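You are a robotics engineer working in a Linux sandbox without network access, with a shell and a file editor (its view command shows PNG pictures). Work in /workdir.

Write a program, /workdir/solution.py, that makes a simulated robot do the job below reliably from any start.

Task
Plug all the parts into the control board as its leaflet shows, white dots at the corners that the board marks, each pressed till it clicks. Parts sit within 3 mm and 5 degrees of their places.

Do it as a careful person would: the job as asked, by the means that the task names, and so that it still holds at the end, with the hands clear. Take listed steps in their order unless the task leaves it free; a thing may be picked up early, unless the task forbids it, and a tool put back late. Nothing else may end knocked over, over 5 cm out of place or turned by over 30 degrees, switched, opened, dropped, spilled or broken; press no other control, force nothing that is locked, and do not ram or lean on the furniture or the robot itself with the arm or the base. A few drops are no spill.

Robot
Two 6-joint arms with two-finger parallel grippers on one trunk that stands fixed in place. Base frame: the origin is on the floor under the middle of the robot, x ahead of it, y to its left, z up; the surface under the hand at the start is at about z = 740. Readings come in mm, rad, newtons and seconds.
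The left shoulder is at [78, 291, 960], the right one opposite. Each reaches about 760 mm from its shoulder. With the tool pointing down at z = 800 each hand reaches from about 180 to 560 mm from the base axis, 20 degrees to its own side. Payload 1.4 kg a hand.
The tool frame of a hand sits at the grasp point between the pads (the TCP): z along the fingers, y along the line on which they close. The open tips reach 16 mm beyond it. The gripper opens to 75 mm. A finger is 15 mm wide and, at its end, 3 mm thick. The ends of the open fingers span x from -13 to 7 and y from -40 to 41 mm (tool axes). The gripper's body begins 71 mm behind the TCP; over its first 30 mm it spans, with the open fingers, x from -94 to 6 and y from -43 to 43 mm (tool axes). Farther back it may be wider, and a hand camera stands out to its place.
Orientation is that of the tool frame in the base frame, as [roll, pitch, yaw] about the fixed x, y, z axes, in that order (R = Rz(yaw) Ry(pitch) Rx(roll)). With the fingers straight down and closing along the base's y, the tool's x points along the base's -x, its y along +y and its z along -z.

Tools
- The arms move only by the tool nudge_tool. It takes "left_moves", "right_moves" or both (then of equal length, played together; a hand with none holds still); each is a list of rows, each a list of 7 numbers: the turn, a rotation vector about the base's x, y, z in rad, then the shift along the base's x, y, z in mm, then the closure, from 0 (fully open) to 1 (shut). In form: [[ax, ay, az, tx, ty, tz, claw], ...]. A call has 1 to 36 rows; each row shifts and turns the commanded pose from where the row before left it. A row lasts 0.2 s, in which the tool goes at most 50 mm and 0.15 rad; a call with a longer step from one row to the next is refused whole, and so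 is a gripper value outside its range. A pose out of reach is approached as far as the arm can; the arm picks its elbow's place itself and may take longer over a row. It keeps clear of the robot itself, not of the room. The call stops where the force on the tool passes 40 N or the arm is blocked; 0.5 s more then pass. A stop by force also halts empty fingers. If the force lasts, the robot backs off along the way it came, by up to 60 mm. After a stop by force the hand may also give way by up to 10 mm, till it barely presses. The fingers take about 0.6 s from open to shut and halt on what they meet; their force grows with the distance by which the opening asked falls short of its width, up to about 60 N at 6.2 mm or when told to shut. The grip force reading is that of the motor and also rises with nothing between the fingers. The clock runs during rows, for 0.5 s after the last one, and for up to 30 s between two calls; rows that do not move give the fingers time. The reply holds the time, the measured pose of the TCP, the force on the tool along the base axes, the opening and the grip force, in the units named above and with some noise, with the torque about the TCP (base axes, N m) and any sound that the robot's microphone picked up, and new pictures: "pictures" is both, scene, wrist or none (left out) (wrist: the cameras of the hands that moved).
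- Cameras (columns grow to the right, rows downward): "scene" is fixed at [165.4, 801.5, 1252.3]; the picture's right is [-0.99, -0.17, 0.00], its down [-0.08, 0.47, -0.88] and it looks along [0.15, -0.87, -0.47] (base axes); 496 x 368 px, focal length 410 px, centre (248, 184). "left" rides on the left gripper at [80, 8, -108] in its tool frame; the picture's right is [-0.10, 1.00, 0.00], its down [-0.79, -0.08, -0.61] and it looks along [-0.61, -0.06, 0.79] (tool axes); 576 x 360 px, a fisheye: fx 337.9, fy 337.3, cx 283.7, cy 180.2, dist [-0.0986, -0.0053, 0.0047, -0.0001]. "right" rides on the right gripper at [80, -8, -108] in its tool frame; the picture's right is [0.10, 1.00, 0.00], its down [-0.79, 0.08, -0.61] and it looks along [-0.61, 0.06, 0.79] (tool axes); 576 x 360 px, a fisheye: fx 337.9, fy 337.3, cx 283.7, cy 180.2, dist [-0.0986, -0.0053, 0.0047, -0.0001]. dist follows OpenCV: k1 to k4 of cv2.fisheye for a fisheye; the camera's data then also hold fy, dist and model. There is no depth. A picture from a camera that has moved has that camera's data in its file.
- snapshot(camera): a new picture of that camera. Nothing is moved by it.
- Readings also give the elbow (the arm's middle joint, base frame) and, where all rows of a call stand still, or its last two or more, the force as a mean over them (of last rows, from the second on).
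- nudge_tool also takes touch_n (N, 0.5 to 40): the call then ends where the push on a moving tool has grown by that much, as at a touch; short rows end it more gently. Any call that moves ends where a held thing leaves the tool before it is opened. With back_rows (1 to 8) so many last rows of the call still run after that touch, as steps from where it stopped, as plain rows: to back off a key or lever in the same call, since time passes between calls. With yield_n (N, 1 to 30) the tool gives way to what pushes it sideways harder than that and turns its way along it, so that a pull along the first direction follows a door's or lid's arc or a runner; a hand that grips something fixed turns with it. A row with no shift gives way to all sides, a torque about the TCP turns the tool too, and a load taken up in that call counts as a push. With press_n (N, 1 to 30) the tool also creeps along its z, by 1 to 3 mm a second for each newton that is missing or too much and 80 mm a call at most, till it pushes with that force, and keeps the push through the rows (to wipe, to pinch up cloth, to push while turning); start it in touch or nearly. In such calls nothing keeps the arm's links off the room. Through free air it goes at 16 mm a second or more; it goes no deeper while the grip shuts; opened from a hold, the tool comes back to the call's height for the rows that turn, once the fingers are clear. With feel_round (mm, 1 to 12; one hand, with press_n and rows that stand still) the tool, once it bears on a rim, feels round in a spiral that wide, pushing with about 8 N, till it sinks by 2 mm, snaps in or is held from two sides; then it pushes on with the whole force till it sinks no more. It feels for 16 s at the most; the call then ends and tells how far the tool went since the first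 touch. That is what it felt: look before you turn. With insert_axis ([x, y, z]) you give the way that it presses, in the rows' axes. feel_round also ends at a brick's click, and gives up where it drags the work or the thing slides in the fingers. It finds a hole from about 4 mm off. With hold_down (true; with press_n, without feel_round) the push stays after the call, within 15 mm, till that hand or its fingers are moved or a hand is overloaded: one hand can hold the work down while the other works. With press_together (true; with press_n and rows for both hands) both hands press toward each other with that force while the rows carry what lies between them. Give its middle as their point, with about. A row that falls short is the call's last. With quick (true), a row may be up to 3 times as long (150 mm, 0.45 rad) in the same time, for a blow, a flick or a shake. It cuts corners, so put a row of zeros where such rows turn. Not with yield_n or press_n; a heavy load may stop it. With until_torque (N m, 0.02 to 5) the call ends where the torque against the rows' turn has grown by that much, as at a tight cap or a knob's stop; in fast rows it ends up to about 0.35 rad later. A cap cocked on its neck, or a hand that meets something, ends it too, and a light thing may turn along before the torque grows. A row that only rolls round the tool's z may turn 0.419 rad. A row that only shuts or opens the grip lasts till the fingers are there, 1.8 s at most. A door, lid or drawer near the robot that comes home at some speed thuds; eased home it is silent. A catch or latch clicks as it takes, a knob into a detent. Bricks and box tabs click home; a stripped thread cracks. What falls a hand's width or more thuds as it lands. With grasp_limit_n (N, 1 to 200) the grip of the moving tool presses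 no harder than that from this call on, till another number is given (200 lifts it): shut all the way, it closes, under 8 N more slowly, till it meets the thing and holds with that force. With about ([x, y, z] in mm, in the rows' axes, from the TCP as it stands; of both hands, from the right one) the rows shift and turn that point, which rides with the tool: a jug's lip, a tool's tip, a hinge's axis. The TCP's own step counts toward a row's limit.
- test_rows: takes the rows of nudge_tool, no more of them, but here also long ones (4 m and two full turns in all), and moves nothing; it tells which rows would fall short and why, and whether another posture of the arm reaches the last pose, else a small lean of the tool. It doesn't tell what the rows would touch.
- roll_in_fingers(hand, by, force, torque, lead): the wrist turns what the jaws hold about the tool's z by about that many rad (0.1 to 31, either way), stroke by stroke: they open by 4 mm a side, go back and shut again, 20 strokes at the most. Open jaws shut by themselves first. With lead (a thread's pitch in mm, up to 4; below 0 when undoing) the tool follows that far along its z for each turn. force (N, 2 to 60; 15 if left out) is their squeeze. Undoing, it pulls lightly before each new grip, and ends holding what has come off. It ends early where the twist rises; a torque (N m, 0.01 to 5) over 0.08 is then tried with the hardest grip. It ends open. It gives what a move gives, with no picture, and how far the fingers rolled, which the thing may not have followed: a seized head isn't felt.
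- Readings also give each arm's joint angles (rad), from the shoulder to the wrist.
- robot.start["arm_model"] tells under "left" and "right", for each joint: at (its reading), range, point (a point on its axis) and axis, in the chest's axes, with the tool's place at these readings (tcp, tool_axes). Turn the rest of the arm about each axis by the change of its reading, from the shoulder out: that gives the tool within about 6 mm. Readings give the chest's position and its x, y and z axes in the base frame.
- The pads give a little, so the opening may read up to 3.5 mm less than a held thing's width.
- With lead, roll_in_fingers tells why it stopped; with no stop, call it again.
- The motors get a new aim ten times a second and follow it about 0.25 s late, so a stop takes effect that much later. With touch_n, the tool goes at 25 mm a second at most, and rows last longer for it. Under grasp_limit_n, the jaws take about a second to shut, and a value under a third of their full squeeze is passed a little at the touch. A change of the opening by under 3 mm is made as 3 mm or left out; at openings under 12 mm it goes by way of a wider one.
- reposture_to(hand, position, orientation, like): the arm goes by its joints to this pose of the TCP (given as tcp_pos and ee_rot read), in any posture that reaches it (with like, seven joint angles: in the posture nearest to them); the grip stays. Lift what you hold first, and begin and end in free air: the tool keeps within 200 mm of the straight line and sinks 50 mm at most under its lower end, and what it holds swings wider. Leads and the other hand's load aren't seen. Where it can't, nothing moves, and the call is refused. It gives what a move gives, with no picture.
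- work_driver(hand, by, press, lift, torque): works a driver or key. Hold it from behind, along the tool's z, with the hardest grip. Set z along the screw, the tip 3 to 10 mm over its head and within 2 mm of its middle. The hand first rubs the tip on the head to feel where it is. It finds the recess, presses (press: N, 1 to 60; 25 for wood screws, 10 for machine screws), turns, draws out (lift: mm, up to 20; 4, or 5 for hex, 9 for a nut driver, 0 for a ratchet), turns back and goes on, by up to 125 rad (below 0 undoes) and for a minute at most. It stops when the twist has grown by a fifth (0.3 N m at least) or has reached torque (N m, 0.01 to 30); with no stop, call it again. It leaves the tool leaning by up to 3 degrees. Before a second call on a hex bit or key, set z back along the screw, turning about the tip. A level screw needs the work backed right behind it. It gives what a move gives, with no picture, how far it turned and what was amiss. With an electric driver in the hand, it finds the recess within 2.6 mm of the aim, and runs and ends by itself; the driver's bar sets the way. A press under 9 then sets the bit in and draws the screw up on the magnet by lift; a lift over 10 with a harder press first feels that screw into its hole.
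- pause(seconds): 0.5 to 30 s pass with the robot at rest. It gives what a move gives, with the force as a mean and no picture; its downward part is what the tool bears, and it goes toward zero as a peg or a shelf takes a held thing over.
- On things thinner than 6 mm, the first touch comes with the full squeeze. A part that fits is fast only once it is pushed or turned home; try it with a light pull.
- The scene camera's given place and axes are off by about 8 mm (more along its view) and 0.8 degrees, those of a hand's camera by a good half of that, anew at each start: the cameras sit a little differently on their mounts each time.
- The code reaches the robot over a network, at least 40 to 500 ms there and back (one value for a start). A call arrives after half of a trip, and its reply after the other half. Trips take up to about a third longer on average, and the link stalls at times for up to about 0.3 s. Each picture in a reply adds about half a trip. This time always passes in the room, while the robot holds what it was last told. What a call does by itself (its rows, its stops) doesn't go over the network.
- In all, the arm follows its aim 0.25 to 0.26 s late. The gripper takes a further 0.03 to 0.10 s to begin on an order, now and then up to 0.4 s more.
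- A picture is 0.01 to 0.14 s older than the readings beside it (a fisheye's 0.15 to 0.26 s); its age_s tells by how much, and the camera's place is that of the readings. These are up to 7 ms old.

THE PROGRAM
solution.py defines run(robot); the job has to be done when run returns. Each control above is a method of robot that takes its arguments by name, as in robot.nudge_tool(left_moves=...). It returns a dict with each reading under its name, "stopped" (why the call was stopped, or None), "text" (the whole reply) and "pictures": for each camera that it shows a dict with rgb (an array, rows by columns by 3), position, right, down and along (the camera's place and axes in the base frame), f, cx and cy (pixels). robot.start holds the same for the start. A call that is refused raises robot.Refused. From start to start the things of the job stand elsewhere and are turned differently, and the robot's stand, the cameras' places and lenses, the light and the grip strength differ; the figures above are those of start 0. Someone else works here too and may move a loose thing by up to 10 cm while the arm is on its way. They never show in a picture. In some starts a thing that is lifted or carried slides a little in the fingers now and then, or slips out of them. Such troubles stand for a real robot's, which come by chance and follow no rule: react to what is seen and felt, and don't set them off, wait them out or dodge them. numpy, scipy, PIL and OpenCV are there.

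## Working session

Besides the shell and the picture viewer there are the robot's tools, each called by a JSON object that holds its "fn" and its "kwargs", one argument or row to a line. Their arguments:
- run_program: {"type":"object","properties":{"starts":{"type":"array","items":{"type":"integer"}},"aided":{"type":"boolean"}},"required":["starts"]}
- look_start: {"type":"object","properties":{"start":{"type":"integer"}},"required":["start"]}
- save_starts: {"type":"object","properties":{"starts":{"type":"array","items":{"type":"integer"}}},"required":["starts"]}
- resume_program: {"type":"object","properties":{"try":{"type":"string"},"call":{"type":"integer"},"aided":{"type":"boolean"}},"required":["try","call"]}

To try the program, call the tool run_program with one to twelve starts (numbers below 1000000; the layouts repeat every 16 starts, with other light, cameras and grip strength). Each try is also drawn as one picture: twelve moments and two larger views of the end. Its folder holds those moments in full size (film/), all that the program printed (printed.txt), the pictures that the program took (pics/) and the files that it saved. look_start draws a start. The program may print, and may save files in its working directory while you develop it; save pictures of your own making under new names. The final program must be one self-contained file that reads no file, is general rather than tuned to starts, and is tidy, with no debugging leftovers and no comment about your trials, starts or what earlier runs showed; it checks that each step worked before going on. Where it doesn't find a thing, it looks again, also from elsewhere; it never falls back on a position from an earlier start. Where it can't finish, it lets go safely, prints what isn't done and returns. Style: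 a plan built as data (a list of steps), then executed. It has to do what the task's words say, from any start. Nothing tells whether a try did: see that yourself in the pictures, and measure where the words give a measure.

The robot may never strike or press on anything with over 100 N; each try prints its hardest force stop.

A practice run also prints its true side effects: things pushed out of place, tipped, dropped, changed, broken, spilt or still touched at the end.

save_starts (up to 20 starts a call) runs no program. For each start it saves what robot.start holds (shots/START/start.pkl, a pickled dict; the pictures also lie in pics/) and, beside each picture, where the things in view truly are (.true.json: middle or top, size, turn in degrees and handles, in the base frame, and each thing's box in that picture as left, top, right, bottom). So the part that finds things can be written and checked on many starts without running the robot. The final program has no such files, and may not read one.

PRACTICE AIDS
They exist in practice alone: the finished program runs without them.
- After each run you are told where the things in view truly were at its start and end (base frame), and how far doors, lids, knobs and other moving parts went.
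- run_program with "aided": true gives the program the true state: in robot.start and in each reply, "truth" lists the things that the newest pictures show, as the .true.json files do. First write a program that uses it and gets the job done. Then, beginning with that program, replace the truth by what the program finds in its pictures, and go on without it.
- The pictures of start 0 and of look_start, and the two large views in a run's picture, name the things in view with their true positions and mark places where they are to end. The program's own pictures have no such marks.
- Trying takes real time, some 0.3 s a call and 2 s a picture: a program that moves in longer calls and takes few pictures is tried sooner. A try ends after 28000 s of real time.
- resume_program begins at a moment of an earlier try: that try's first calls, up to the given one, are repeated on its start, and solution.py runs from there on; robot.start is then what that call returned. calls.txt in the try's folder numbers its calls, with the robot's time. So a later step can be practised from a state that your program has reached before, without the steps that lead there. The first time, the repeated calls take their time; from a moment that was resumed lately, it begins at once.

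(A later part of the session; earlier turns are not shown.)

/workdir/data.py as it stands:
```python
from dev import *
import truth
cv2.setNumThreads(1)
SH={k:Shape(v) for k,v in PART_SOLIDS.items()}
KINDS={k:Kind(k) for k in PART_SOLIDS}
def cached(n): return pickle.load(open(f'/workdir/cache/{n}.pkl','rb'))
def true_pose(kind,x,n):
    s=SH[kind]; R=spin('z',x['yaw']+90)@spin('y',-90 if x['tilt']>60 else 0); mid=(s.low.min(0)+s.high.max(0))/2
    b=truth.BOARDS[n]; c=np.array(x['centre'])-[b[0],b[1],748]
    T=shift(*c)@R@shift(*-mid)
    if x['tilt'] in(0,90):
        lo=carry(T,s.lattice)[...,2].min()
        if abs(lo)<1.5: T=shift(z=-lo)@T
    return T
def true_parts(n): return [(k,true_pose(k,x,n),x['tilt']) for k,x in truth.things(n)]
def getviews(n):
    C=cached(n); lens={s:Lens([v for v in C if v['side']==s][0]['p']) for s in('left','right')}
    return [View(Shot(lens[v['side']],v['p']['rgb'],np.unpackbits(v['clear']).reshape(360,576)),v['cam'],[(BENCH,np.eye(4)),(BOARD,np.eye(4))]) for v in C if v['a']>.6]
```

```bash
cd /workdir; cat src/e_find.py
```

```text
# ---------------------------------------------------------------- finding parts

def sphere(count):
    index = np.arange(count) + 0.5
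    z, angle = 1 - 2 * index / count, index * np.pi * (3 - 5 ** 0.5)
    return np.stack([np.sqrt(1 - z * z) * np.cos(angle), np.sqrt(1 - z * z) * np.sin(angle), z], 1)


DIRECTIONS = sphere(240).astype(np.float32)
SLOPES = np.array([0, 0.55, 1.0])
RESTS = {"upright": np.eye(4), "back": spin("y", -90), "front": spin("y", 90), "left": spin("x", -90),
         "right": spin("x", 90), "head": spin("y", 180)}


def surface(shape, spacing):
    """Spots on all faces of a shape: rows of place, normal, area and material."""
    spots = []
    for low, high, form, material in zip(shape.low, shape.high, shape.forms, shape.materials):
        half, counts = (high - low) / 2, np.maximum(((high - low) / spacing).round(), 1).astype(int)
        for axis, sign in itertools.product(range(3), (-1, 1)):
            ticks = [[sign] if k == axis else (np.arange(n) + 0.5) * 2 / n - 1 for k, n in enumerate(counts)]
            units = np.array(list(itertools.product(*ticks)))
            area = 4 * half.prod() / half[axis] / len(units)
            for unit in units if area > 1.5 else ():
                normal, radius = sign * np.eye(3)[axis], np.hypot(*unit[:2])
                if form and axis < 2:
                    unit = np.r_[unit[:2] / radius, unit[2]]
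                    normal = unit * (1, 1, 0)
                if not form or axis < 2 or radius < 1:
                    spots.append([*(low + half * (1 + unit)), *normal, area / (radius ** 2 if form and axis < 2 else 1),
                                  material])
    return np.array(spots, np.float32)


class Kind:
    """One kind of part: its shape, spots on its surface, and from which directions each can be seen."""

    def __init__(self, name):
        self.name, self.shape = name, Shape(PART_SOLIDS[name])
        self.turns = range(0, 360, 15) if name == "knob" else (0, 180) if name == "relay" or "fuse" in name else (0,)
        self.low, self.high = self.shape.low.min(0), self.shape.high.max(0)
        self.middle = (self.low + self.high) / 2
        spots = surface(self.shape, 2.6)
        eyes, rays = (spots[:, None, :3] + 100 * DIRECTIONS).T, -DIRECTIONS.T[..., None]
        first = np.min([(enter_cylinder if form else enter_box)(eyes, rays, low, high)[0]
                        for low, high, form in zip(self.shape.low, self.shape.high, self.shape.forms)], 0)
        facing = DIRECTIONS @ spots[:, 3:6].T > 0
        open_to = (first > 99.95) & facing
        used = open_to.sum(0) > 15
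        self.open_to = (open_to | ~facing & (open_to.sum(0) > 90))[:, used]
        self.points, self.normals, self.areas = spots[used, :3], spots[used, 3:6], spots[used, 6]
        self.materials, self.spot_material = np.unique(spots[used, 7].astype(int), return_inverse=True)
        corners = np.r_[self.shape.lattice[[not form for form in self.shape.forms]].reshape(-1, 3), self.points]
        self.corners = corners[ConvexHull(corners).vertices]
        self.rests = np.array([self.resting(spin("z", yaw) @ rest, 0, 0, 0) for face, rest in RESTS.items()
                               if len(self.turns) == 1 or face not in ("front", "right") for yaw in range(0, 360, 20)
                               if face not in ("upright", "head") or yaw < 360 / len(self.turns)])

    def centre(self, frame):
        return frame[..., :3, :3] @ self.middle + frame[..., :3, 3]

    def resting(self, attitude, x, y, ground):
        """The pose with that attitude whose middle is over (x, y) and which touches the ground."""
        lowest = carry(attitude, self.corners)[:, 2].min()
        return shift(*(x, y) - carry(attitude, self.middle)[:2], ground - lowest) @ attitude


def ground_height(x, y):
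    on_mat = (MAT[0][0] < x) & (x < MAT[0][1]) & (MAT[1][0] < y) & (y < MAT[1][1])
    return np.where((np.abs(x) < 70) & (np.abs(y) < 110), BOARD_TOP, np.where(on_mat, 0, TABLE))


def tone(colours):
    return np.log(np.maximum(colours, 0) + np.float32(14))


def oddness(difference, hue=0.2, darker=0.35, lighter=0.35):
    """From 0 to 1, how unlike two tones are, if light and shade may differ by about so much."""
    red, green, blue = np.moveaxis(difference, -1, 0)
    light = (red + green + blue) / 3
    cost = (red * red + green * green + blue * blue - 3 * light * light) / hue ** 2
    cost += (light / np.where(light < 0, np.float32(darker), np.float32(lighter))) ** 2
    return cost / (cost + 3)


class View:
    """A picture from a known pose, with what in it differs from the bodies known to be there."""

    def __init__(self, shot, camera, bodies):
        self.shot, self.camera = shot, camera
        drawing = draw(shot.lens, camera, bodies, shot.whole, 1)
        image, model, trust = paint(shot, drawing, shot.whole, 1, 0.5, 24)
        plain = np.select([drawing.material == MATERIALS.index(name) for name in ("mat", "pcb", "table")],
                          [1, 0.2, 0.02]).astype(np.float32)[drawing.face] * (trust > 0.5)
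        seen, drawn = (layer * plain[..., None] for layer in (image, nominal_colours(drawing)[drawing.face]))
        gain = np.divide(*(blur(layer, 24) + 0.02 * layer.mean((0, 1)) + 1e-4 for layer in (seen, drawn)))
        seen = tone(image / gain)
        on_mat = blur(np.float32(drawing.material == MATERIALS.index("mat"))[drawing.face], 1.5)
        odd = oddness(seen - tone(model / gain), 0.15 - 0.09 * on_mat, 0.35, 0.25 - 0.15 * on_mat)
        small = cv2.resize((image / gain).clip(0, 255).astype(np.uint8), None, fx=0.25, fy=0.25)
        clutter = oddness(seen - tone(cv2.resize(cv2.medianBlur(small, 21), shot.lens.size).astype(np.float32)), 0.15)
        odd = np.select([drawing.face == 0, (drawing.material == MATERIALS.index("table"))[drawing.face]],
                        [np.maximum(clutter, 0.35), np.minimum(odd, clutter + 0.15)], odd)
        depth = cv2.dilate(drawing.depth, np.ones((3, 3)))
        self.layers = np.dstack([seen, odd, shot.clear, depth]).astype(np.float16)

    def pixels(self, points):
        return self.shot.lens.project(carry(inverse(self.camera), points)).astype(np.float32)

    def sample(self, points):
        """Tone, oddness, clearness and known depth where the points appear."""
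        size = self.shot.lens.size
        pixels = self.pixels(points)
        low = np.clip(pixels.min((0, 1)).astype(int) - 1, 0, size - 2)
        high = np.clip(pixels.max((0, 1)).astype(int) + 2, low + 2, size)
        layers = self.layers[low[1]:high[1], low[0]:high[0]].astype(np.float32)
        seen, rest = (cv2.remap(np.ascontiguousarray(part), pixels - low.astype(np.float32), None, cv2.INTER_LINEAR)
                      for part in (layers[..., :3], layers[..., 3:]))
        return seen, *cv2.split(rest)

    def worth(self, place):
        """How much this view can tell about a part at the place."""
        _, _, clear, depth = self.sample(place + 14 * DIRECTIONS[None, ::8])
        distance = np.linalg.norm(place - self.camera[:3, 3])
        return (clear * (depth > distance - 40)).mean() ** 3 * (200 / distance) ** 2


def evidence(kind, seen, odd, clear):
    """How much better than the known bodies each material of a part, in shade to lit, explains each pixel."""
    colours = tone(lit(*np.meshgrid(kind.materials, SLOPES, indexing="ij"))).reshape(-1, 3)
    return np.stack([(odd - oddness(seen - colour)) * clear for colour in colours])


class Patch:
    """The evidence for a part round a place, as a camera turned to it would see it."""

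    HALF = 45

    def __init__(self, kind, view, place):
        self.kind, self.eye = kind, view.camera[:3, 3]
        self.distance = np.linalg.norm(place - self.eye)
        along = (place - self.eye) / self.distance
        right = np.cross(view.camera[:3, 1], along)
        right /= np.linalg.norm(right)
        axes = np.stack([right, np.cross(along, right), along], 1)
        self.inward = inverse(pose(axes, self.eye))
        ticks = np.arange(-self.HALF, self.HALF + 1)
        seen, odd, clear, depth = view.sample(place + np.stack(np.meshgrid(ticks, ticks), -1) @ axes[:, :2].T)
        layers = np.array([cv2.resize(layer, None, fx=2, fy=2)
                           for layer in (*evidence(kind, seen, odd, clear), clear, depth)])
        self.evidence, self.clear, self.depth = layers[:-2].ravel(), layers[-2].ravel(), layers[-1].ravel()

    def rate(self, frames):
        """For a stack of poses: the evidence over the part's outline, and the area in view, in square mm."""
        kind, width = self.kind, 4 * self.HALF + 2
        views = (self.inward @ frames).astype(np.float32)
        x, y, z = np.moveaxis(views[:, :3, :3] @ kind.points.T + views[:, :3, 3:], 1, 0)
        zoom = np.float32(2 * self.distance) / z
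        column, row = (np.clip(k * zoom + width // 2, 0, width - 1).astype(np.int32) for k in (x, y))
        cells = row * width + column
        toward = np.einsum("nij,ni->nj", frames[:, :3, :3], self.eye - kind.centre(frames))
        toward = (toward / np.linalg.norm(toward, axis=1, keepdims=True)).astype(np.float32)
        areas = np.maximum(toward @ kind.normals.T, 0) * kind.areas * kind.open_to[(toward @ DIRECTIONS.T).argmax(1)]
        areas *= (z < self.depth[cells] + 2) * zoom * zoom / 4
        upward = frames[:, 2, :3].astype(np.float32) @ kind.normals.T
        layer = kind.spot_material * len(SLOPES) + (upward > 0.28) + (upward > 0.78)
        return (self.evidence[layer * width * width + cells] * areas).sum(1), (self.clear[cells] * areas).sum(1)


ACROSS_AND_ALONG_SIGHT = np.array([(0.8, 0, 0.6), (-0.6, 0, 0.8)])
Match = namedtuple("Match", "score quality frame")


class Matcher:
    """Rates poses of one kind of part near one place, by the views that show the place best."""

    def __init__(self, kind, views, place, count=3):
        self.kind = kind
        worths = np.array([view.worth(place) for view in views])
        best = [k for k in np.argsort(-worths)[:count] if worths[k] > 0.15 * worths.max() > 0.005]
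        self.views, self.best = [views[k] for k in best], worths.max()
        self.patches = [Patch(kind, view, place) for view in self.views]
        self.weights = np.sqrt(worths[best]) / np.sqrt(worths[best]).sum()
        self.random = np.random.default_rng(0)

    def rate(self, frames):
        rates = sum(weight * np.array(patch.rate(frames)) for weight, patch in zip(self.weights, self.patches))
        return rates[0], rates[0] / (rates[1] + 20)

    def improve(self, frame, spread, rounds=5, count=70):
        """Closes in on the best pose within about so many degrees round and mm along each axis."""
        spread = np.array(spread) * np.repeat([DEG, 1], 3)
        for _ in range(rounds):
            twists = self.random.normal(size=(count, 6)) * spread
            centred = frame @ shift(*self.kind.middle)
            frames = np.tile(centred, (count, 1, 1))
            frames[:, :3, :3] = Rotation.from_rotvec(twists[:, :3]).as_matrix() @ centred[:3, :3]
            frames[:, :3, 3] += twists[:, 3:]
            elite = twists[np.argsort(-self.rate(frames @ shift(*-self.kind.middle))[0])[:count // 7]]
            frame = moved(centred, elite.mean(0)) @ shift(*-self.kind.middle)
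            spread = 0.5 * spread + 0.55 * elite.std(0)
        return Match(*np.ravel(self.rate(frame[None])), frame)

    def slide(self, frame, axes):
        """The best pose to which a part can have slid between fingers that close along the second of the axes."""
        for spread in (1, 0.4):
            steps = self.random.uniform(-1, 1, (400, 3)) * (25 * DEG, 8, 5) * spread
            twists = np.c_[steps[:, :1] * axes[:, 1], steps[:, 1:] @ ACROSS_AND_ALONG_SIGHT @ axes.T]
            frames = np.array([moved(frame @ shift(*self.kind.middle), twist) for twist in twists]) @ shift(*-self.kind.middle)
            frame = frames[self.rate(frames)[0].argmax()]
        return frame

    def glance(self, x, y):
        """The best score near (x, y) of the part resting on any of its faces, and the poses that come close."""
        grounds = [shift(x, y, ground_height(x, y))]
        ring = np.array([(1, 0), (-1, 0), (0, 1), (0, -1)])
        heights = ground_height(*((x, y) + 17 * ring).T)
        if np.ptp(heights) > 0:
            fall = heights @ ring / np.linalg.norm(heights @ ring)
            grounds.append(shift(x, y, heights.min() + 4) @ pose(turn(np.r_[fall[1], -fall[0], 0] * 22 * DEG))
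                           @ shift(*4 * fall))
        frames = np.concatenate([ground @ self.kind.rests for ground in grounds])
        tries = np.array([shift(*step) @ frames for step in ((0, 0), (5, 0), (-5, 0), (0, 5), (0, -5))])
        scores = np.array([self.rate(row)[0] for row in tries])
        return scores.max(), [tries[scores[:, k].argmax(), k] for k in np.argsort(-scores.max(0))[:10]]

    def explore(self, starts):
        kind = self.kind
        rough = distinct(kind, [self.improve(frame, (1, 1, 7, 2.5, 2.5, 0.5), 2, 35) for frame in starts])
        return distinct(kind, [self.improve(match.frame, (7, 7, 4, 1.5, 1.5, 1.5)) for match in rough[:3]])

    def decide(self, matches, bodies, known=None):
        """The pose whose drawing fits best, among the matches and the other ways up of the best one.

        Where the views hardly tell them apart, one like the known pose wins.
        """
        kind = self.kind
        centred = matches[0].frame @ shift(*kind.middle)
        rivals = [self.improve(centred @ pose(way) @ shift(*-kind.middle), (6, 6, 4, 1.5, 1.5, 1.5), 3, 42)
                  for way in Rotation.create_group("O").as_matrix()]
        rivals = distinct(kind, matches + rivals)
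        frames = [match.frame for k, match in enumerate(rivals[:14])
                  if k < 2 or match.score > 0.6 * rivals[0].score and (k < 5 or usual(match.frame))]
        frames += [] if known is None else [known]
        for keep, rounds in ((3, 2), (1, 4)):
            frames = [refine(kind, frame, self.views, bodies, doubt(8, 3), rounds) for frame in frames]
            flaws = blemishes(kind, frames, self.views, bodies) - [
                12 * usual(frame) + 15 * (known is not None and mismatch(kind, frame, known)[1] < 30) for frame in frames]
            frames = [frames[k] for k in np.argsort(flaws)[:keep] if flaws[k] < flaws.min() + 70]
        return Match(*np.ravel(self.rate(frames[0][None])), frames[0])


def usual(frame):
    """Loose parts mostly stand or lie on their backs."""
    return max(frame[2, 0], frame[2, 2]) > 0.75


def distinct(kind, matches):
    matches = sorted(matches, key=lambda match: -match.score)
    return [match for k, match in enumerate(matches)
            if all(mismatch(kind, match.frame, better.frame)[1] > 25 for better in matches[:k])]


def skewed(kind, frame, degrees, axis=(0, 0, 1)):
    """A part's pose turned about an axis through its middle."""
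    return moved(frame @ shift(*kind.middle), np.r_[np.multiply(axis, degrees * DEG), 0, 0, 0]) @ shift(*-kind.middle)


def mismatch(kind, a, b):
    """Distance and angle between two poses of a part, not counting turns that leave it looking the same."""
    between, angles = b[:3, :3].T @ a[:3, :3], np.array(kind.turns) * DEG
    trace = ((between[0, 0] + between[1, 1]) * np.cos(angles) + (between[0, 1] - between[1, 0]) * np.sin(angles)).max()
    return np.linalg.norm(kind.centre(a) - kind.centre(b)), np.arccos(min((trace + between[2, 2] - 1) / 2, 1)) / DEG


def likely_places(views):
    """The places on the bench where something of a part's size stands out."""
    x, y = np.mgrid[-216:204:4, -324:332:4]
    floor = np.stack([x, y, ground_height(x, y) + 9], -1)
    heat, total = 0, 0.05
    for view in views:
        _, odd, clear, depth = view.sample(floor)
        distance = np.linalg.norm(floor - view.camera[:3, 3], axis=-1)
        weight = clear * (depth > distance - 30) * np.where(depth < 2000, 1, 0.3) * (200 / distance) ** 3
        heat, total = heat + odd * weight, total + weight
    heat = blur(np.float32(heat / total), 1.7)
    heat -= cv2.morphologyEx(heat, cv2.MORPH_OPEN, np.ones((13, 13)))
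    clutter = (x > 190) | (x < -208) | (y < -312) | (y > np.where(x < 105, 316, 326)) | (x > 172) & (np.abs(y) < 180)
    heat[clutter] = 0
    peaks = (heat == cv2.dilate(heat, np.ones((7, 7)))) & (heat > 0.13)
    places = floor[peaks].astype(float)
    for place, peak in list(zip(places, heat[peaks])) * 3:
        weight = (heat - peak / 2).clip(0, peak / 4) * (np.hypot(x - place[0], y - place[1]) < 19)
        place[:] = np.tensordot(weight, floor) / weight.sum()
    return places


def find_parts(kinds, views, bodies, taken):
    """A match for each of the kinds, which may repeat, or None where nothing fits away from the taken places."""
    different = list(dict.fromkeys(kinds))
    places = [place for place in likely_places(views) if max(view.worth(place) for view in views) > 0.05
              and all(np.linalg.norm((place - other)[:2]) > 14 for other in taken)]
    glances = [[Matcher(kind, views, place, 2).glance(*place[:2]) for place in places] for kind in different]
    scores = np.array([[glance[0] * 1.15 + 70 for glance in row] + [0] * len(kinds) for row in glances])
    rows, found = [different.index(kind) for kind in kinds], {}
    while True:
        pairs = list(zip(rows, linear_sum_assignment(scores[rows], maximize=True)[1]))
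        chosen = [pair for pair in pairs if scores[pair] > 0]
        fresh = [pair for pair in chosen if pair not in found]
        for row, column in fresh:
            found[row, column] = Matcher(different[row], views, places[column]).explore(glances[row][column][1])
            scores[row, column] = found[row, column][0].score - 20
        centres = {pair: different[pair[0]].centre(found[pair][0].frame) for pair in chosen}
        doubles = [a for a, b in itertools.combinations(sorted(chosen, key=scores.item), 2)
                   if np.linalg.norm(centres[a] - centres[b]) < 13]
        if doubles and not fresh:
            scores[doubles[0]] = -1
        elif not fresh:
            return [Matcher(kind, views, centres[pair]).decide(found[pair], bodies) if pair in chosen else None
                    for kind, pair in zip(kinds, pairs)]


def window_round(view, points):
    pixels, size = view.pixels(points), view.shot.lens.size
    low = np.clip(pixels.min(0).astype(int) - 9, 0, size - 20)
    return *low, *np.clip(pixels.max(0).astype(int) + 10, low + 20, size)


def refine(kind, frame, views, bodies, spread, rounds=5):
    """Moves a part's pose till its edges fit the views. spread is the pose's, about the part's middle."""
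    guess = centred = frame @ shift(*kind.middle)
    prior = np.linalg.inv(spread)
    for _ in range(rounds):
        information, gradient = prior, prior @ twist_between(centred, guess)
        for view in views:
            window = window_round(view, carry(frame, kind.corners))
            scale = 2 if max(np.subtract(window[2:], window[:2])) < 90 else 1
            more = pull(view.shot, view.camera, bodies + [(kind.shape, frame)], [len(bodies)], centred[:3, 3],
                        window, scale, 0.6 * scale, 12 * scale)
            information, gradient = information + more[0][0], gradient + more[1][0]
        centred = moved(centred, 1.3 * np.linalg.solve(information, gradient))
        frame = centred @ shift(*-kind.middle)
    return frame


def agreement(kind, frame, view, bodies):
    """How well the edges in a view bear out a part's pose, from 0 to 1."""
    return pull(view.shot, view.camera, bodies + [(kind.shape, frame)], [len(bodies)], frame[:3, 3],
                window_round(view, carry(frame, kind.corners)), 2, 1.2, 24)[2]


def blemishes(kind, frames, views, bodies):
    """For rival poses of a part, the area in square mm that the views leave unexplained."""
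    points = np.concatenate([carry(frame, kind.corners) for frame in frames])
    areas = np.zeros(len(frames))
    for view in views:
        window = window_round(view, points)
        zoom = np.linalg.norm(points.mean(0) - view.camera[:3, 3]) / view.shot.lens.focus[0] / 2
        for k, frame in enumerate(frames):
            drawing = draw(view.shot.lens, view.camera, bodies + [(kind.shape, frame)], window, 2)
            image, model, _ = paint(view.shot, drawing, window, 2, 1.0, 40)
            odd = oddness(tone(image) - tone(model), 0.2, 0.16, 0.16)
            areas[k] += (odd * view.shot.patch(window, 2)[1]).sum() * zoom ** 2 / len(views)
    return areas


def settled(kind, frame, camera, before):
    """One view leaves a part's distance open: moves it along the line of sight to the height it likely has."""
    centre = kind.centre(frame)
    if mismatch(kind, frame, before)[1] < 25 and laid_flat(kind, before) is None:
        drop = centre[2] - kind.centre(before)[2]
    else:
        drop = carry(frame, kind.corners)[:, 2].min() - ground_height(*centre[:2])
    sight = centre - camera[:3, 3]
    return shift(*-sight / sight[2] * drop) @ frame if abs(drop) < 7 else frame


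def laid_flat(kind, frame):
    """The pose near this one in which the part rests on a face on level ground, or None if there is none."""
    rest = max(RESTS.values(), key=lambda rest: rest[2, :3] @ frame[2, :3])
    turned = frame[:3, :3] @ rest[:3, :3].T
    x, y, _ = kind.centre(frame)
    flat = kind.resting(spin("z", np.arctan2(turned[1, 0] - turned[0, 1], turned[0, 0] + turned[1, 1]) / DEG) @ rest,
                        x, y, ground_height(x, y))
    distance, angle = mismatch(kind, flat, frame)
    return flat if distance < 3 and angle < 12 else None
```

```bash
cd /workdir; cat src/e_compare.py; cat t18.py; cat t5.py; grep -h "out of reach" runs/020*/replies.txt | cut -c1-420 | head -8
```

```text
# ---------------------------------------------------------------- comparing a picture with a drawing

def blur(image, sigma):
    if sigma < 4:
        return cv2.GaussianBlur(image, (0, 0), sigma)
    size = image.shape[1::-1]
    small = cv2.resize(image, (size[0] // 4 + 1, size[1] // 4 + 1), interpolation=cv2.INTER_AREA)
    return cv2.resize(cv2.GaussianBlur(small, (0, 0), sigma / 4), size)


class Shot:
    """A picture of a hand camera, with the pixels that the robot does not hide."""

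    softness = 0.9

    def __init__(self, lens, rgb, clear):
        self.lens, self.image = lens, rgb.astype(np.float32)
        self.clear = clear.astype(np.float32)
        self.whole = (0, 0, *lens.size)

    def patch(self, window, scale):
        left, top, right, bottom = window
        return [cv2.resize(np.float32(layer[top:bottom, left:right]), None, fx=scale, fy=scale,
                           interpolation=cv2.INTER_AREA if scale < 1 else cv2.INTER_LINEAR)
                for layer in (self.image, self.clear)]


def lit(materials, upward):
    """The colours of faces whose normals point upward by so much; the mat tints those in shade."""
    light = np.interp(upward, (-1, 0, 1), (0.22, 0.35, 1.0))[..., None]
    return (COLOURS[materials] * light + (1 - light) * (-2, 0, 7)).astype(np.float32)


def nominal_colours(drawing):
    return lit(drawing.material, drawing.upward)


def paint(shot, drawing, window, scale, smooth, reach):
    """Colours a drawing like the picture: one colour for like faces, and slowly changing light.

    Gives the smoothed picture, the coloured drawing and the trust in each pixel. What lies behind all
    that is drawn counts as one more face in a small window, and is left out of a whole picture.
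    """
    image, clear = shot.patch(window, scale)
    image = blur(image, smooth)
    sigma = np.hypot(smooth, shot.softness * scale)
    clear = cv2.erode(clear * (drawing.face > 0) if window == shot.whole else clear, np.ones((2 * int(sigma) + 3,) * 2))
    colours = nominal_colours(drawing)
    kinds = (drawing.body * len(MATERIALS) + drawing.material) * 3 + np.arange(len(colours)) % 3
    kinds = np.unique(kinds, return_inverse=True)[1]
    groups, trust = kinds[drawing.face].ravel(), clear
    for step in range(3):
        model, weight = blur(colours[drawing.face], sigma), cv2.merge([trust + 1e-4] * 3)
        model *= blur(image * weight, reach) / blur(model * weight, reach)
        error = blur(cv2.transform((image - model) ** 2, np.ones((1, 3))), 1.5)
        trust = clear / (1 + error / (1500 if step < 2 else 500))
        if step < 2:
            seen, drawn = (np.stack([np.bincount(groups, layer.ravel(), kinds.max() + 1)
                                     for layer in cv2.split(blur(source * weight, sigma))], 1)
                           for source in (image, model))
            colours *= np.clip((seen + 400) / (drawn + 400), 0.5, 2)[kinds].astype(np.float32)
    return image, model, trust


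def pull(shot, camera, bodies, movers, pivot, window, scale, smooth=0.8, reach=8):
    """For each moving body, normal equations for the twist about the pivot that brings it onto the picture.

    Also gives how well their edges agree with it, from 0 to 1.
    """
    drawing = draw(shot.lens, camera, bodies, window, scale)
    image, model, trust = paint(shot, drawing, window, scale, smooth, reach)
    kernel = np.ones((2 * int(1.5 * np.hypot(smooth, shot.softness * scale) + 0.5) + 1,) * 2)
    groups = [drawing.body == mover for mover in movers] + [~np.isin(drawing.body, movers)]
    *depths, others = (cv2.erode(np.where(group[drawing.face], drawing.depth, np.float32(1e4)), kernel) for group in groups)
    depth = functools.reduce(np.minimum, depths)
    along_u, along_v = (cv2.Sobel(model, -1, a, 1 - a, scale=1 / 8) for a in (1, 0))
    strength = cv2.transform(along_u ** 2 + along_v ** 2, np.ones((1, 3)))
    rows, columns = np.nonzero((strength > 6) & (trust > 0.01) & (depth < 2000) & (others > depth - 8))
    if len(rows) < 30:
        return np.zeros((len(movers), 6, 6)), np.zeros((len(movers), 6)), 0.0
    rays, slopes = (g[rows + int(window[1] * scale), columns + int(window[0] * scale)] for g in shot.lens.grid(scale))
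    depth, owner = depth[rows, columns, None], np.argmin([layer[rows, columns] for layer in depths], 0)
    slopes = slopes @ camera[:3, :3].T / depth[..., None]
    arms = carry(camera, rays * depth) - pivot
    flow = np.concatenate([np.cross(arms[:, None], slopes), slopes], -1)
    gradient = np.stack([along_u[rows, columns], along_v[rows, columns]], -1)
    effects = (-gradient @ flow).reshape(-1, 6)
    weighted = np.array([effects.T * np.repeat(trust[rows, columns] * (owner == k), 3) for k in range(len(movers))])
    weighted /= 3000 * max(scale, 1) ** 2
    seen = np.stack([cv2.Sobel(image, -1, a, 1 - a, scale=1 / 8)[rows, columns] for a in (1, 0)], -1)
    norms = [np.sqrt((g ** 2).sum((1, 2)) + 4) for g in (gradient, seen)]
    agreement = np.average((gradient * seen).sum((1, 2)) / norms[0] / norms[1], weights=np.minimum(norms[0], 20))
    return weighted @ effects, weighted @ (image - model)[rows, columns].ravel(), agreement


def doubt(degrees, mm):
    """The spread of a twist."""
    return np.diag(np.r_[np.broadcast_to(degrees, 3) * DEG, np.broadcast_to(mm, 3)] ** 2)


Fix = namedtuple("Fix", "agreement camera board information")
SLIDE = [2, 3, 4]


def slid(frame, step):
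    """The frame turned about its upright axis and shifted along the table."""
    return moved(frame, np.eye(6)[:, SLIDE] @ step)


def locate_camera(shot, guess, bodies, spread, scales):
    """Moves guesses of the poses of the camera and the board till the first two bodies, bench and board, fit.

    spread is that of the camera's guess in degrees and mm. The information is about both poses.
    """
    camera, board = guess, bodies[1][1]
    prior, sliding = np.zeros((9, 9)), np.zeros((9, 9))
    prior[:6, :6], sliding[6:, 6:] = np.linalg.inv(doubt(*spread)), np.diag([0.2 * DEG, 0.5, 0.5] ** np.full(3, -2.0))
    for scale in scales:
        normals, pulls, agreement = pull(shot, camera, [bodies[0], (BOARD, board), *bodies[2:]], [0, 1],
                                         camera[:3, 3], shot.whole, scale)
        links = np.array([np.c_[-np.eye(6), np.eye(6)[:, SLIDE] * k] for k in (0, 1)])
        links[1, 3:, 6] = np.cross((0, 0, 1), camera[:3, 3] - board[:3, 3])
        information = np.einsum("kia,kij,kjb->ab", links, normals, links) + sliding
        away = np.r_[twist_between(guess, camera), twist_between(bodies[1][1], board)[SLIDE]]
        step = np.linalg.solve(information + prior, np.einsum("kia,ki->a", links, pulls) - (prior + sliding) @ away)
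        camera, board = moved(camera, step[:6] * (1.5 if scale < 1 else 1.15)), slid(board, step[6:])
    return Fix(agreement, camera, board, information)


def tones(image):
    """Greenness, blueness and darkness: what tells the board, the mat and the holders apart."""
    red, green, blue = cv2.split(np.log(image + 15))
    return cv2.merge([2 * (green - red), 2 * (blue - green), np.clip(4.3 - np.maximum(green, blue), 0, 0.5) * 2])


def search_camera(shot, guess, bodies, reach):
    """Locates a camera whose guess may be off by some degrees, and by reach mm along the table."""
    cell = 5
    floor = np.stack([*np.mgrid[-260:240:cell, -400:400:cell], np.full((100, 160), 10)], -1)

    def from_above(image, camera):
        pixels = shot.lens.project(carry(inverse(camera), floor)).astype(np.float32)
        return cv2.remap(image, pixels, None, cv2.INTER_LINEAR)

    above = shift(z=700) @ spin("x", 180) @ spin("z", 90)
    drawing = draw(shot.lens, above, bodies, shot.whole, 1)
    plan = blur(from_above(tones(nominal_colours(drawing)[drawing.face]), above), 1)
    margin = int(reach / cell)
    plan = cv2.copyMakeBorder(plan - blur(plan, 12), *[margin] * 4, cv2.BORDER_CONSTANT)
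    seen, guesses = cv2.merge([tones(blur(shot.image, 2)), shot.clear]), []
    for roll, pitch, yaw in itertools.product((-4, 0, 4), repeat=3):
        camera = moved(guess, np.r_[roll, pitch, yaw, 0, 0, 0] * DEG)
        view = from_above(seen, camera)
        weight = view[..., 3:] * (np.linalg.norm(floor - camera[:3, 3], axis=-1) < 2.5 * camera[2, 3])[..., None]
        weight, view = np.repeat(weight, 3, 2), view[..., :3]
        view = (view - blur(view * weight, 12) / (blur(weight, 12) + 1e-3)) * weight
        scores = cv2.matchTemplate(plan, view, cv2.TM_CCORR)
        scores /= np.sqrt(cv2.matchTemplate(plan ** 2, weight, cv2.TM_CCORR).clip(0) * (view ** 2).sum()) + 10
        _, score, _, (column, row) = cv2.minMaxLoc(scores)
        guesses.append((score, shift((row - margin) * cell, (column - margin) * cell) @ camera))
    guesses.sort(key=lambda entry: -entry[0])
    rough = [locate_camera(shot, camera, bodies, (6, 30), (0.25,) * 5 + (0.5,) * 3) for _, camera in guesses[:4]]
    return locate_camera(shot, max(rough, key=lambda fix: fix.agreement).camera, bodies, (3, 10), (0.5, 0.5, 0.5, 1, 1, 1))
from built import *
import pickle,re,collections,plot
np.set_printoptions(precision=0,suppress=True,linewidth=200)
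D=pickle.load(open('runs/022_start18/tests.pkl','rb')); why=collections.Counter(); B=[]; FREE=[]
for s,Ts,t in D:
    m=re.search(r'\(row (\d+): (.*?); short by ([\d.]+)',t)
    why[m and m[2][:30]]+=1; k=int(m[1])-1 if m else 35
    if k>0: FREE.append((s,Ts[k-1]))
    if m and 'body' in m[2] and k>0: B.append((s,shift(float(m[3]))@Ts[k]))
if __name__=='__main__':
    print(why,len(B))
    T=np.array([b[1] for b in B]); cam=np.array([(b[1]@nominal_mount(b[0]))[:3,3] for b in B]); sg=np.array([SIDE[b[0]] for b in B])
    P=np.stack(hand_at(T,0,75),-1); low=P[...,2]<870; fx=np.where(low,P[...,0],999); i=fx.argmin(1); F=P[np.arange(len(T)),i]
    isc=(HAND[i,0]>15)&(HAND[i,2]>-130)
    plot.save([[plot.panel([(F[k,0],F[k,2]) for k in(isc,~isc)],500,330,'x vs z',False),plot.panel([(F[k,1]*sg[k],F[k,0]) for k in(isc,~isc)],500,330,'y vs x',False)]])
from data import *
from types import SimpleNamespace as NS
from multiprocessing import Pool
ORDER=[('processor','CPU'),('driver','DRV A'),('driver','DRV B'),('regulator','5 V'),('receiver','RX'),('relay','K1'),('relay','K2'),('grey terminal','SENSORS'),('orange terminal','POWER'),('green terminal','MOTOR A'),('green terminal','MOTOR B'),('red fuse','50 A'),('orange fuse','40 A'),('green fuse','30 A'),('knob',None)]
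def goal(s): return SEATS[s or 'shaft'].frame
def one(n):
    place=np.r_[truth.BOARDS[n],748.]; hands=[NS(side=s,calibration=Calibration(s,place)) for s in('left','right')]
    TP=true_parts(n); F=pickle.load(open(f'cache/found{n}.pkl','rb')) if n<15 else [(k,T) for k,T,_ in TP]
    parts=[[k,T] for k,T in F]; done=set(); out=[]; t0=time.time(); N=0
    for kn,s in ORDER:
        i=[i for i,p in enumerate(parts) if p[0]==kn and i not in done][0]; K=KINDS[kn]; done.add(i)
        loose=[KINDS[k].centre(T) for k,T in parts]
        ter=Terrain([(BENCH,np.eye(4)),(BOARD,np.eye(4)),(CLUTTER,np.eye(4)),(leaflet(loose),np.eye(4)),(TRUNK,shift(*-place))]+[(KINDS[k].shape,T) for j,(k,T) in enumerate(parts) if j!=i])
        R=Route(K,hands,ter); goals=[goal(s)@spin('z',a) for a in K.turns]; d=''
        for step in range(5):
            tr=R.first_transfer(R.picks(parts[i][1]),goals,[],True)
            if tr is None: d+='FAIL%s/%s'%(np.isfinite(R.holds(parts[i][1],R.grasps.opening)).sum(),sum(np.isfinite(R.holds(g,R.grasps.width+4)).sum() for g in goals)); break
            N+=1; pit=lambda T:-np.arcsin((T@tr.grasp.tool)[2,0])/DEG
            d+=(f'{tr.cost:.0f}:' if step==0 else ',')+f"{tr.hand.side[0]}{'xyz'[np.abs(tr.grasp.tool[:3,1]).argmax()]}{pit(parts[i][1]):.0f}>{pit(tr.target):.0f}"+(f'~{tr.skew}' if tr.skew else '')+('^' if not tr.final and 'fuse' in kn and tr.target[2,2]>.9 else ''); parts[i][1]=tr.target
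            if tr.final: break
        parts[i][1]=goals[0]; out+=[kn[:3]+kn.split()[-1][0]*(' ' in kn)+' '+d]*('~' in d or 'F' in d or '^' in d or float(d.split(':')[0])>12.4)
    print(n,N,f'{time.time()-t0:.0f}s',' | '.join(out),flush=True)
if __name__=='__main__':
    t=time.time(); print([len(grasps_for(k).cost) for k in KINDS.values()],time.time()-t,len(HAND))
    Pool(2).map(one,list(map(int,sys.argv[1:])) or range(16),1)
left hand out of reach, approached as far as the arm can: row 4 (row 4: the arm would meet the robot's body; short by 8.0 mm and 0.035 rad)
left hand out of reach, approached as far as the arm can: row 4 (row 4: the arm would meet the robot's body; short by 12.0 mm and 0.035 rad)
left hand out of reach, approached as far as the arm can: row 2 (row 2: the arm would meet the robot's body; short by 6.0 mm and 0.017 rad)
left hand out of reach, approached as far as the arm can: row 4 (row 4: the arm would meet the robot's body; short by 18.0 mm and 0.07 rad)
left hand out of reach, approached as far as the arm can: row 2 (row 2: the arm would meet the robot's body; short by 15.0 mm and 0.052 rad)
left hand out of reach, approached as far as the arm can: row 4 (row 4: the arm would meet the robot's body; short by 28.0 mm and 0.105 rad)
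left hand out of reach, approached as far as the arm can: row 4 (row 4: the arm would meet the robot's body; short by 28.0 mm and 0.105 rad)
left hand out of reach, approached as far as the arm can: row 4 (row 4: the arm would meet the robot's body; short by 25.0 mm and 0.087 rad)
```

```bash
cd /workdir; cat ins.py; ls runs; for s in 18 23; do python3 ins.py 020_start$s | cut -c1-200; done; grep -h "out of reach" runs/0*/replies.txt | sed 's/[0-9.]\+ mm/X/; s/[0-9.]\+ rad/Y/' | cut -c1-200 | sort | uniq -c | sort -rn | head -20
```

```text
import sys,re,glob
for run in sys.argv[1:]:
  for f in sorted(glob.glob(f'runs/{run}*/trace.txt')):
    line='';stop=0
    for l in open(f):
        w=l.replace('[',' ').replace(']',' ').split()
        if len(w)<4: continue
        t=w[3]
        if t=='PLAN': name=w[4][:3]+(w[5][0] if w[5] in('fuse','terminal') else ' '); k=1 if w[5] in('fuse','terminal') else 0; pitch=float(w[10+k])
        if t=='STOPPED': stop=1
        if t=='above': line=f'{f[9:17]} {w[0]:>3} {name} p{pitch:3.0f} a({float(w[9]):4.1f},{float(w[10]):4.1f},{float(w[11]):4.1f})'
        if t=='leaned': line+=f' l({float(w[7]):4.1f},{float(w[8]):4.1f},{float(w[9]):4.1f})'
        if t=='pressed': line+=f' {float(w[5]):.1f}'+'s'*stop+'!'*(w[6]=='True'); stop=0
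        if t=='after': print(line,f'-> {float(w[9]):.1f}')
002_start5
003_start0
004_start0
005_start0
005_start1
006_start1
007_start2
007_start3
007_start5
008_start0
008_start1
008_start10
008_start11
008_start12
008_start13
008_start14
008_start4
008_start6
008_start7
008_start8
008_start9
009_start0
010_start1
011_start1
012_start1
013_start1
013_start4
014_start20
014_start36
014_start4
014_start52
015_start3
016_start2
017_start2
017_start5
018_start2
018_start5
019_start1
019_start3
020_start17
020_start18
020_start21
020_start23
020_start24
021_start18
022_start18
start18/  57 pro  p -0 a(-0.8,-0.3, 7.2) l(-1.3, 0.1, 1.4) 0.4 -1.0! -> 0.8
start18/ 101 dri  p  5 a(-0.5,-0.3, 8.2) l( 0.6,-0.2, 2.4) -0.8 -2.6! -> -0.4
start18/ 164 dri  p -0 a(-0.2, 0.7,11.5) l( 1.1, 0.2, 0.5) -0.8 -2.4! -> -0.1
start18/ 193 reg  p 50 a(-0.5, 0.6,11.1) l(-1.2,-0.1, 7.2) 5.8 -> 8.2
start18/ 200 reg  p 50 a( 1.1, 0.1,11.6) l(-1.0, 1.4, 5.7) 2.2 -3.9! -> -0.3
start18/ 219 rec  p -0 a( 0.6,-0.4,11.2) l(-1.2,-0.3, 7.0) 6.2 -> 7.3
start18/ 228 rec  p -0 a(-0.7, 0.2,10.8) l(-0.2, 1.3, 4.7) -0.7 -2.5! -> -0.9
start18/ 293 rel  p 55 a( 0.4,-0.3,12.4) l( 0.5,-0.2, 6.9) 2.7 -0.1s! -> 0.8
start18/ 324 rel  p 55 a(-0.0, 1.0,12.2) l( 0.2, 0.9, 5.4) 0.1 1.8s -1.3s! -> -0.0
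start18/ 351 gret p -5 a(-0.0, 0.2,10.4) l( 0.1, 1.2, 0.2) -1.1 -3.0! -> -0.5
start18/ 388 orat p 15 a( 1.8,-1.2,11.7) l(-0.5, 0.2, 1.5) -1.3 -4.2! -> 1.3
start18/ 422 gret p -0 a( 0.1,-0.2,13.0) l( 1.5,-1.0, 6.4) -1.8! -> 0.6
start18/ 459 gret p  5 a( 0.0,-1.1, 7.9) l(-0.1,-0.4, 1.0) -1.6 -4.4! -> 0.2
start18/ 475 redf p 60 a(-0.4, 0.1, 9.5) l( 1.0, 2.3, 6.7) 2.6 -0.5s! -> 0.2
start18/ 500 oraf p 60 a(-0.6, 0.5,11.1) l( 1.2,-1.1, 6.0) 2.2 -5.8! -> -0.3
start18/ 528 gref p 55 a(-0.3,-0.9,11.8) l(-0.7,-0.7, 4.5) 3.1 3.0 -> 7.6
start18/ 539 gref p 55 a(52.4,-40.9,48.5) l(42.3,-47.3,47.3) -> 47.3
start18/ 547 gref p 55 a(43.5,-53.3,44.3) l(35.7,-33.1,21.1) -> 21.1
start18/ 640 gref p 60 a( 0.3, 0.5,10.5) l( 0.2, 1.0, 5.2) 0.9 -1.1s! -> -0.2
start18/ 655 kno  p -0 a( 0.7, 0.3,14.5) l( 1.2, 1.4,10.8) -> 10.8
start18/ 661 kno  p -0 a(-0.9, 0.3,12.8) l(-2.0, 1.2, 8.5) 1.6 -0.3! -> 1.2
start23/  38 pro  p 20 a( 0.4, 0.1,12.9) l( 2.5, 0.2, 7.7) -> 7.7
start23/  45 pro  p 20 a( 0.8,-0.5,13.2) l(-0.4,-0.7, 1.6) -0.9 -3.0! -> 0.2
start23/  82 dri  p 20 a(-1.1,-0.1,10.4) l(-0.1,-0.5, 3.4) -0.8 -2.7! -> 0.4
start23/ 110 dri  p 25 a(-0.4,-0.3,13.2) l(-0.2,-0.5, 4.6) -3.0! -> 0.2
start23/ 137 reg  p 20 a(-0.3, 0.9,10.9) l( 2.3, 2.1, 7.4) -> 7.4
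start23/ 143 reg  p 20 a(-0.4, 0.7,10.6) l(-0.7,-0.1, 5.3) 1.6 -5.0! -> -0.1
start23/ 171 rec  p-25 a( 0.4,-0.6,10.9) l(-0.2,-3.1, 1.2) -2.9 -5.9! -> -0.1
start23/ 198 rel  p 50 a( 0.5,-0.7,11.2) l(-2.3, 0.9, 5.0) 4.7s 2.6s -0.6s! -> 0.5
start23/ 230 rel  p 50 a(-0.1, 0.7,12.2) l(-1.8, 0.4, 4.9) 3.8s -1.1s! -> 0.1
start23/ 265 gret p-35 a(-0.1,-0.2,10.5) l(-1.4,-0.7, 3.6) -3.6 -1.0s! -> 0.3
start23/ 304 orat p 35 a( 0.8,-0.1,11.8) l(-0.0,-0.1, 0.8) -1.8 -0.4s! -> 0.6
start23/ 334 gret p 30 a( 0.0, 0.9, 8.3) l( 0.2, 0.9, 0.8) -2.9 -0.8s -0.8s -1.2s -0.8s -> 0.2
start23/ 346 gret p 30 a( 0.0, 1.1,10.7) l( 0.7, 1.1, 0.6) -2.5 -0.6s -1.2s -1.8s -1.4s -> 0.1
start23/ 387 gret p 50 a( 0.5, 0.1,11.7) l(-1.9, 0.5, 4.0) 1.3s 0.8s -1.4s! -> 0.7
start23/ 422 gret p-30 a(-2.3,-1.1, 8.2) l( 0.1, 1.9, 3.9) -3.8! -> -0.3
start23/ 448 redf p 50 a( 0.1,-0.7,11.9) l(-1.6,-0.9, 5.5) 0.4 -1.2s! -> -0.4
start23/ 482 oraf p 50 a( 0.7, 0.1,10.4) l(-1.6, 1.0, 5.2) 4.2s -0.8s! -> 0.6
start23/ 501 gref p 55 a( 0.2,-0.9,12.0) l(-1.2, 0.2, 4.9) 4.7s 2.6s -1.8s! -> -0.4
start23/ 516 kno  p 25 a( 0.5, 0.2,14.9) l( 0.0, 0.6,10.4) -> 10.4
start23/ 524 kno  p 25 a( 1.0,-0.4,13.6) l(-1.3, 0.4, 3.2) -0.3 -2.8! -> 1.7
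      9 left hand out of reach, approached as far as the arm can: row 4 (row 4: the arm would meet the robot's body; short by X and Y)
      7 right hand out of reach, approached as far as the arm can: row 1 (row 1: the arm would meet the robot's body; short by X and Y)
      7 left hand out of reach, approached as far as the arm can: row 2 (row 2: the arm would meet the robot's body; short by X and Y)
      3 right hand out of reach, approached as far as the arm can: row 2 (row 2: the arm would meet the robot's body; short by X and Y)
      2 right hand out of reach, approached as far as the arm can: row 4 (row 4: the arm would meet the robot's body; short by X and Y)
      2 right hand out of reach, approached as far as the arm can: row 3 (row 3: the arm can't take that pose from this posture; short by X and Y)
      2 left hand out of reach, approached as far as the arm can: row 1 (row 1: the arm would meet the robot's body; short by X and Y)
      2 left hand out of reach, approached as far as the arm can: row 1 (row 1: joint 6 at its end (1 is at the shoulder); short by X and Y)
      1 right hand out of reach, approached as far as the arm can: row 16 (row 16: joint 4 at its end (1 is at the shoulder); short by X and Y)
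      1 right hand out of reach, approached as far as the arm can: row 1 (row 1: the arm can't take that pose from this posture; short by X and Y)
      1 left hand out of reach, approached as far as the arm can: row 6 (row 6: the arm would meet the robot's body; short by X and Y)
      1 left hand out of reach, approached as far as the arm can: row 5 (row 5: the arm would meet the robot's body; short by X and Y)
      1 left hand out of reach, approached as far as the arm can: row 3 (row 3: joint 4 at its end (1 is at the shoulder); short by X and Y)
      1 left hand out of reach, approached as far as the arm can: row 16 (row 16: joint 4 at its end (1 is at the shoulder); short by X and Y)
      1 left hand out of reach, approached as far as the arm can: row 10 (row 10: the arm would meet the robot's body; short by X and Y)
```

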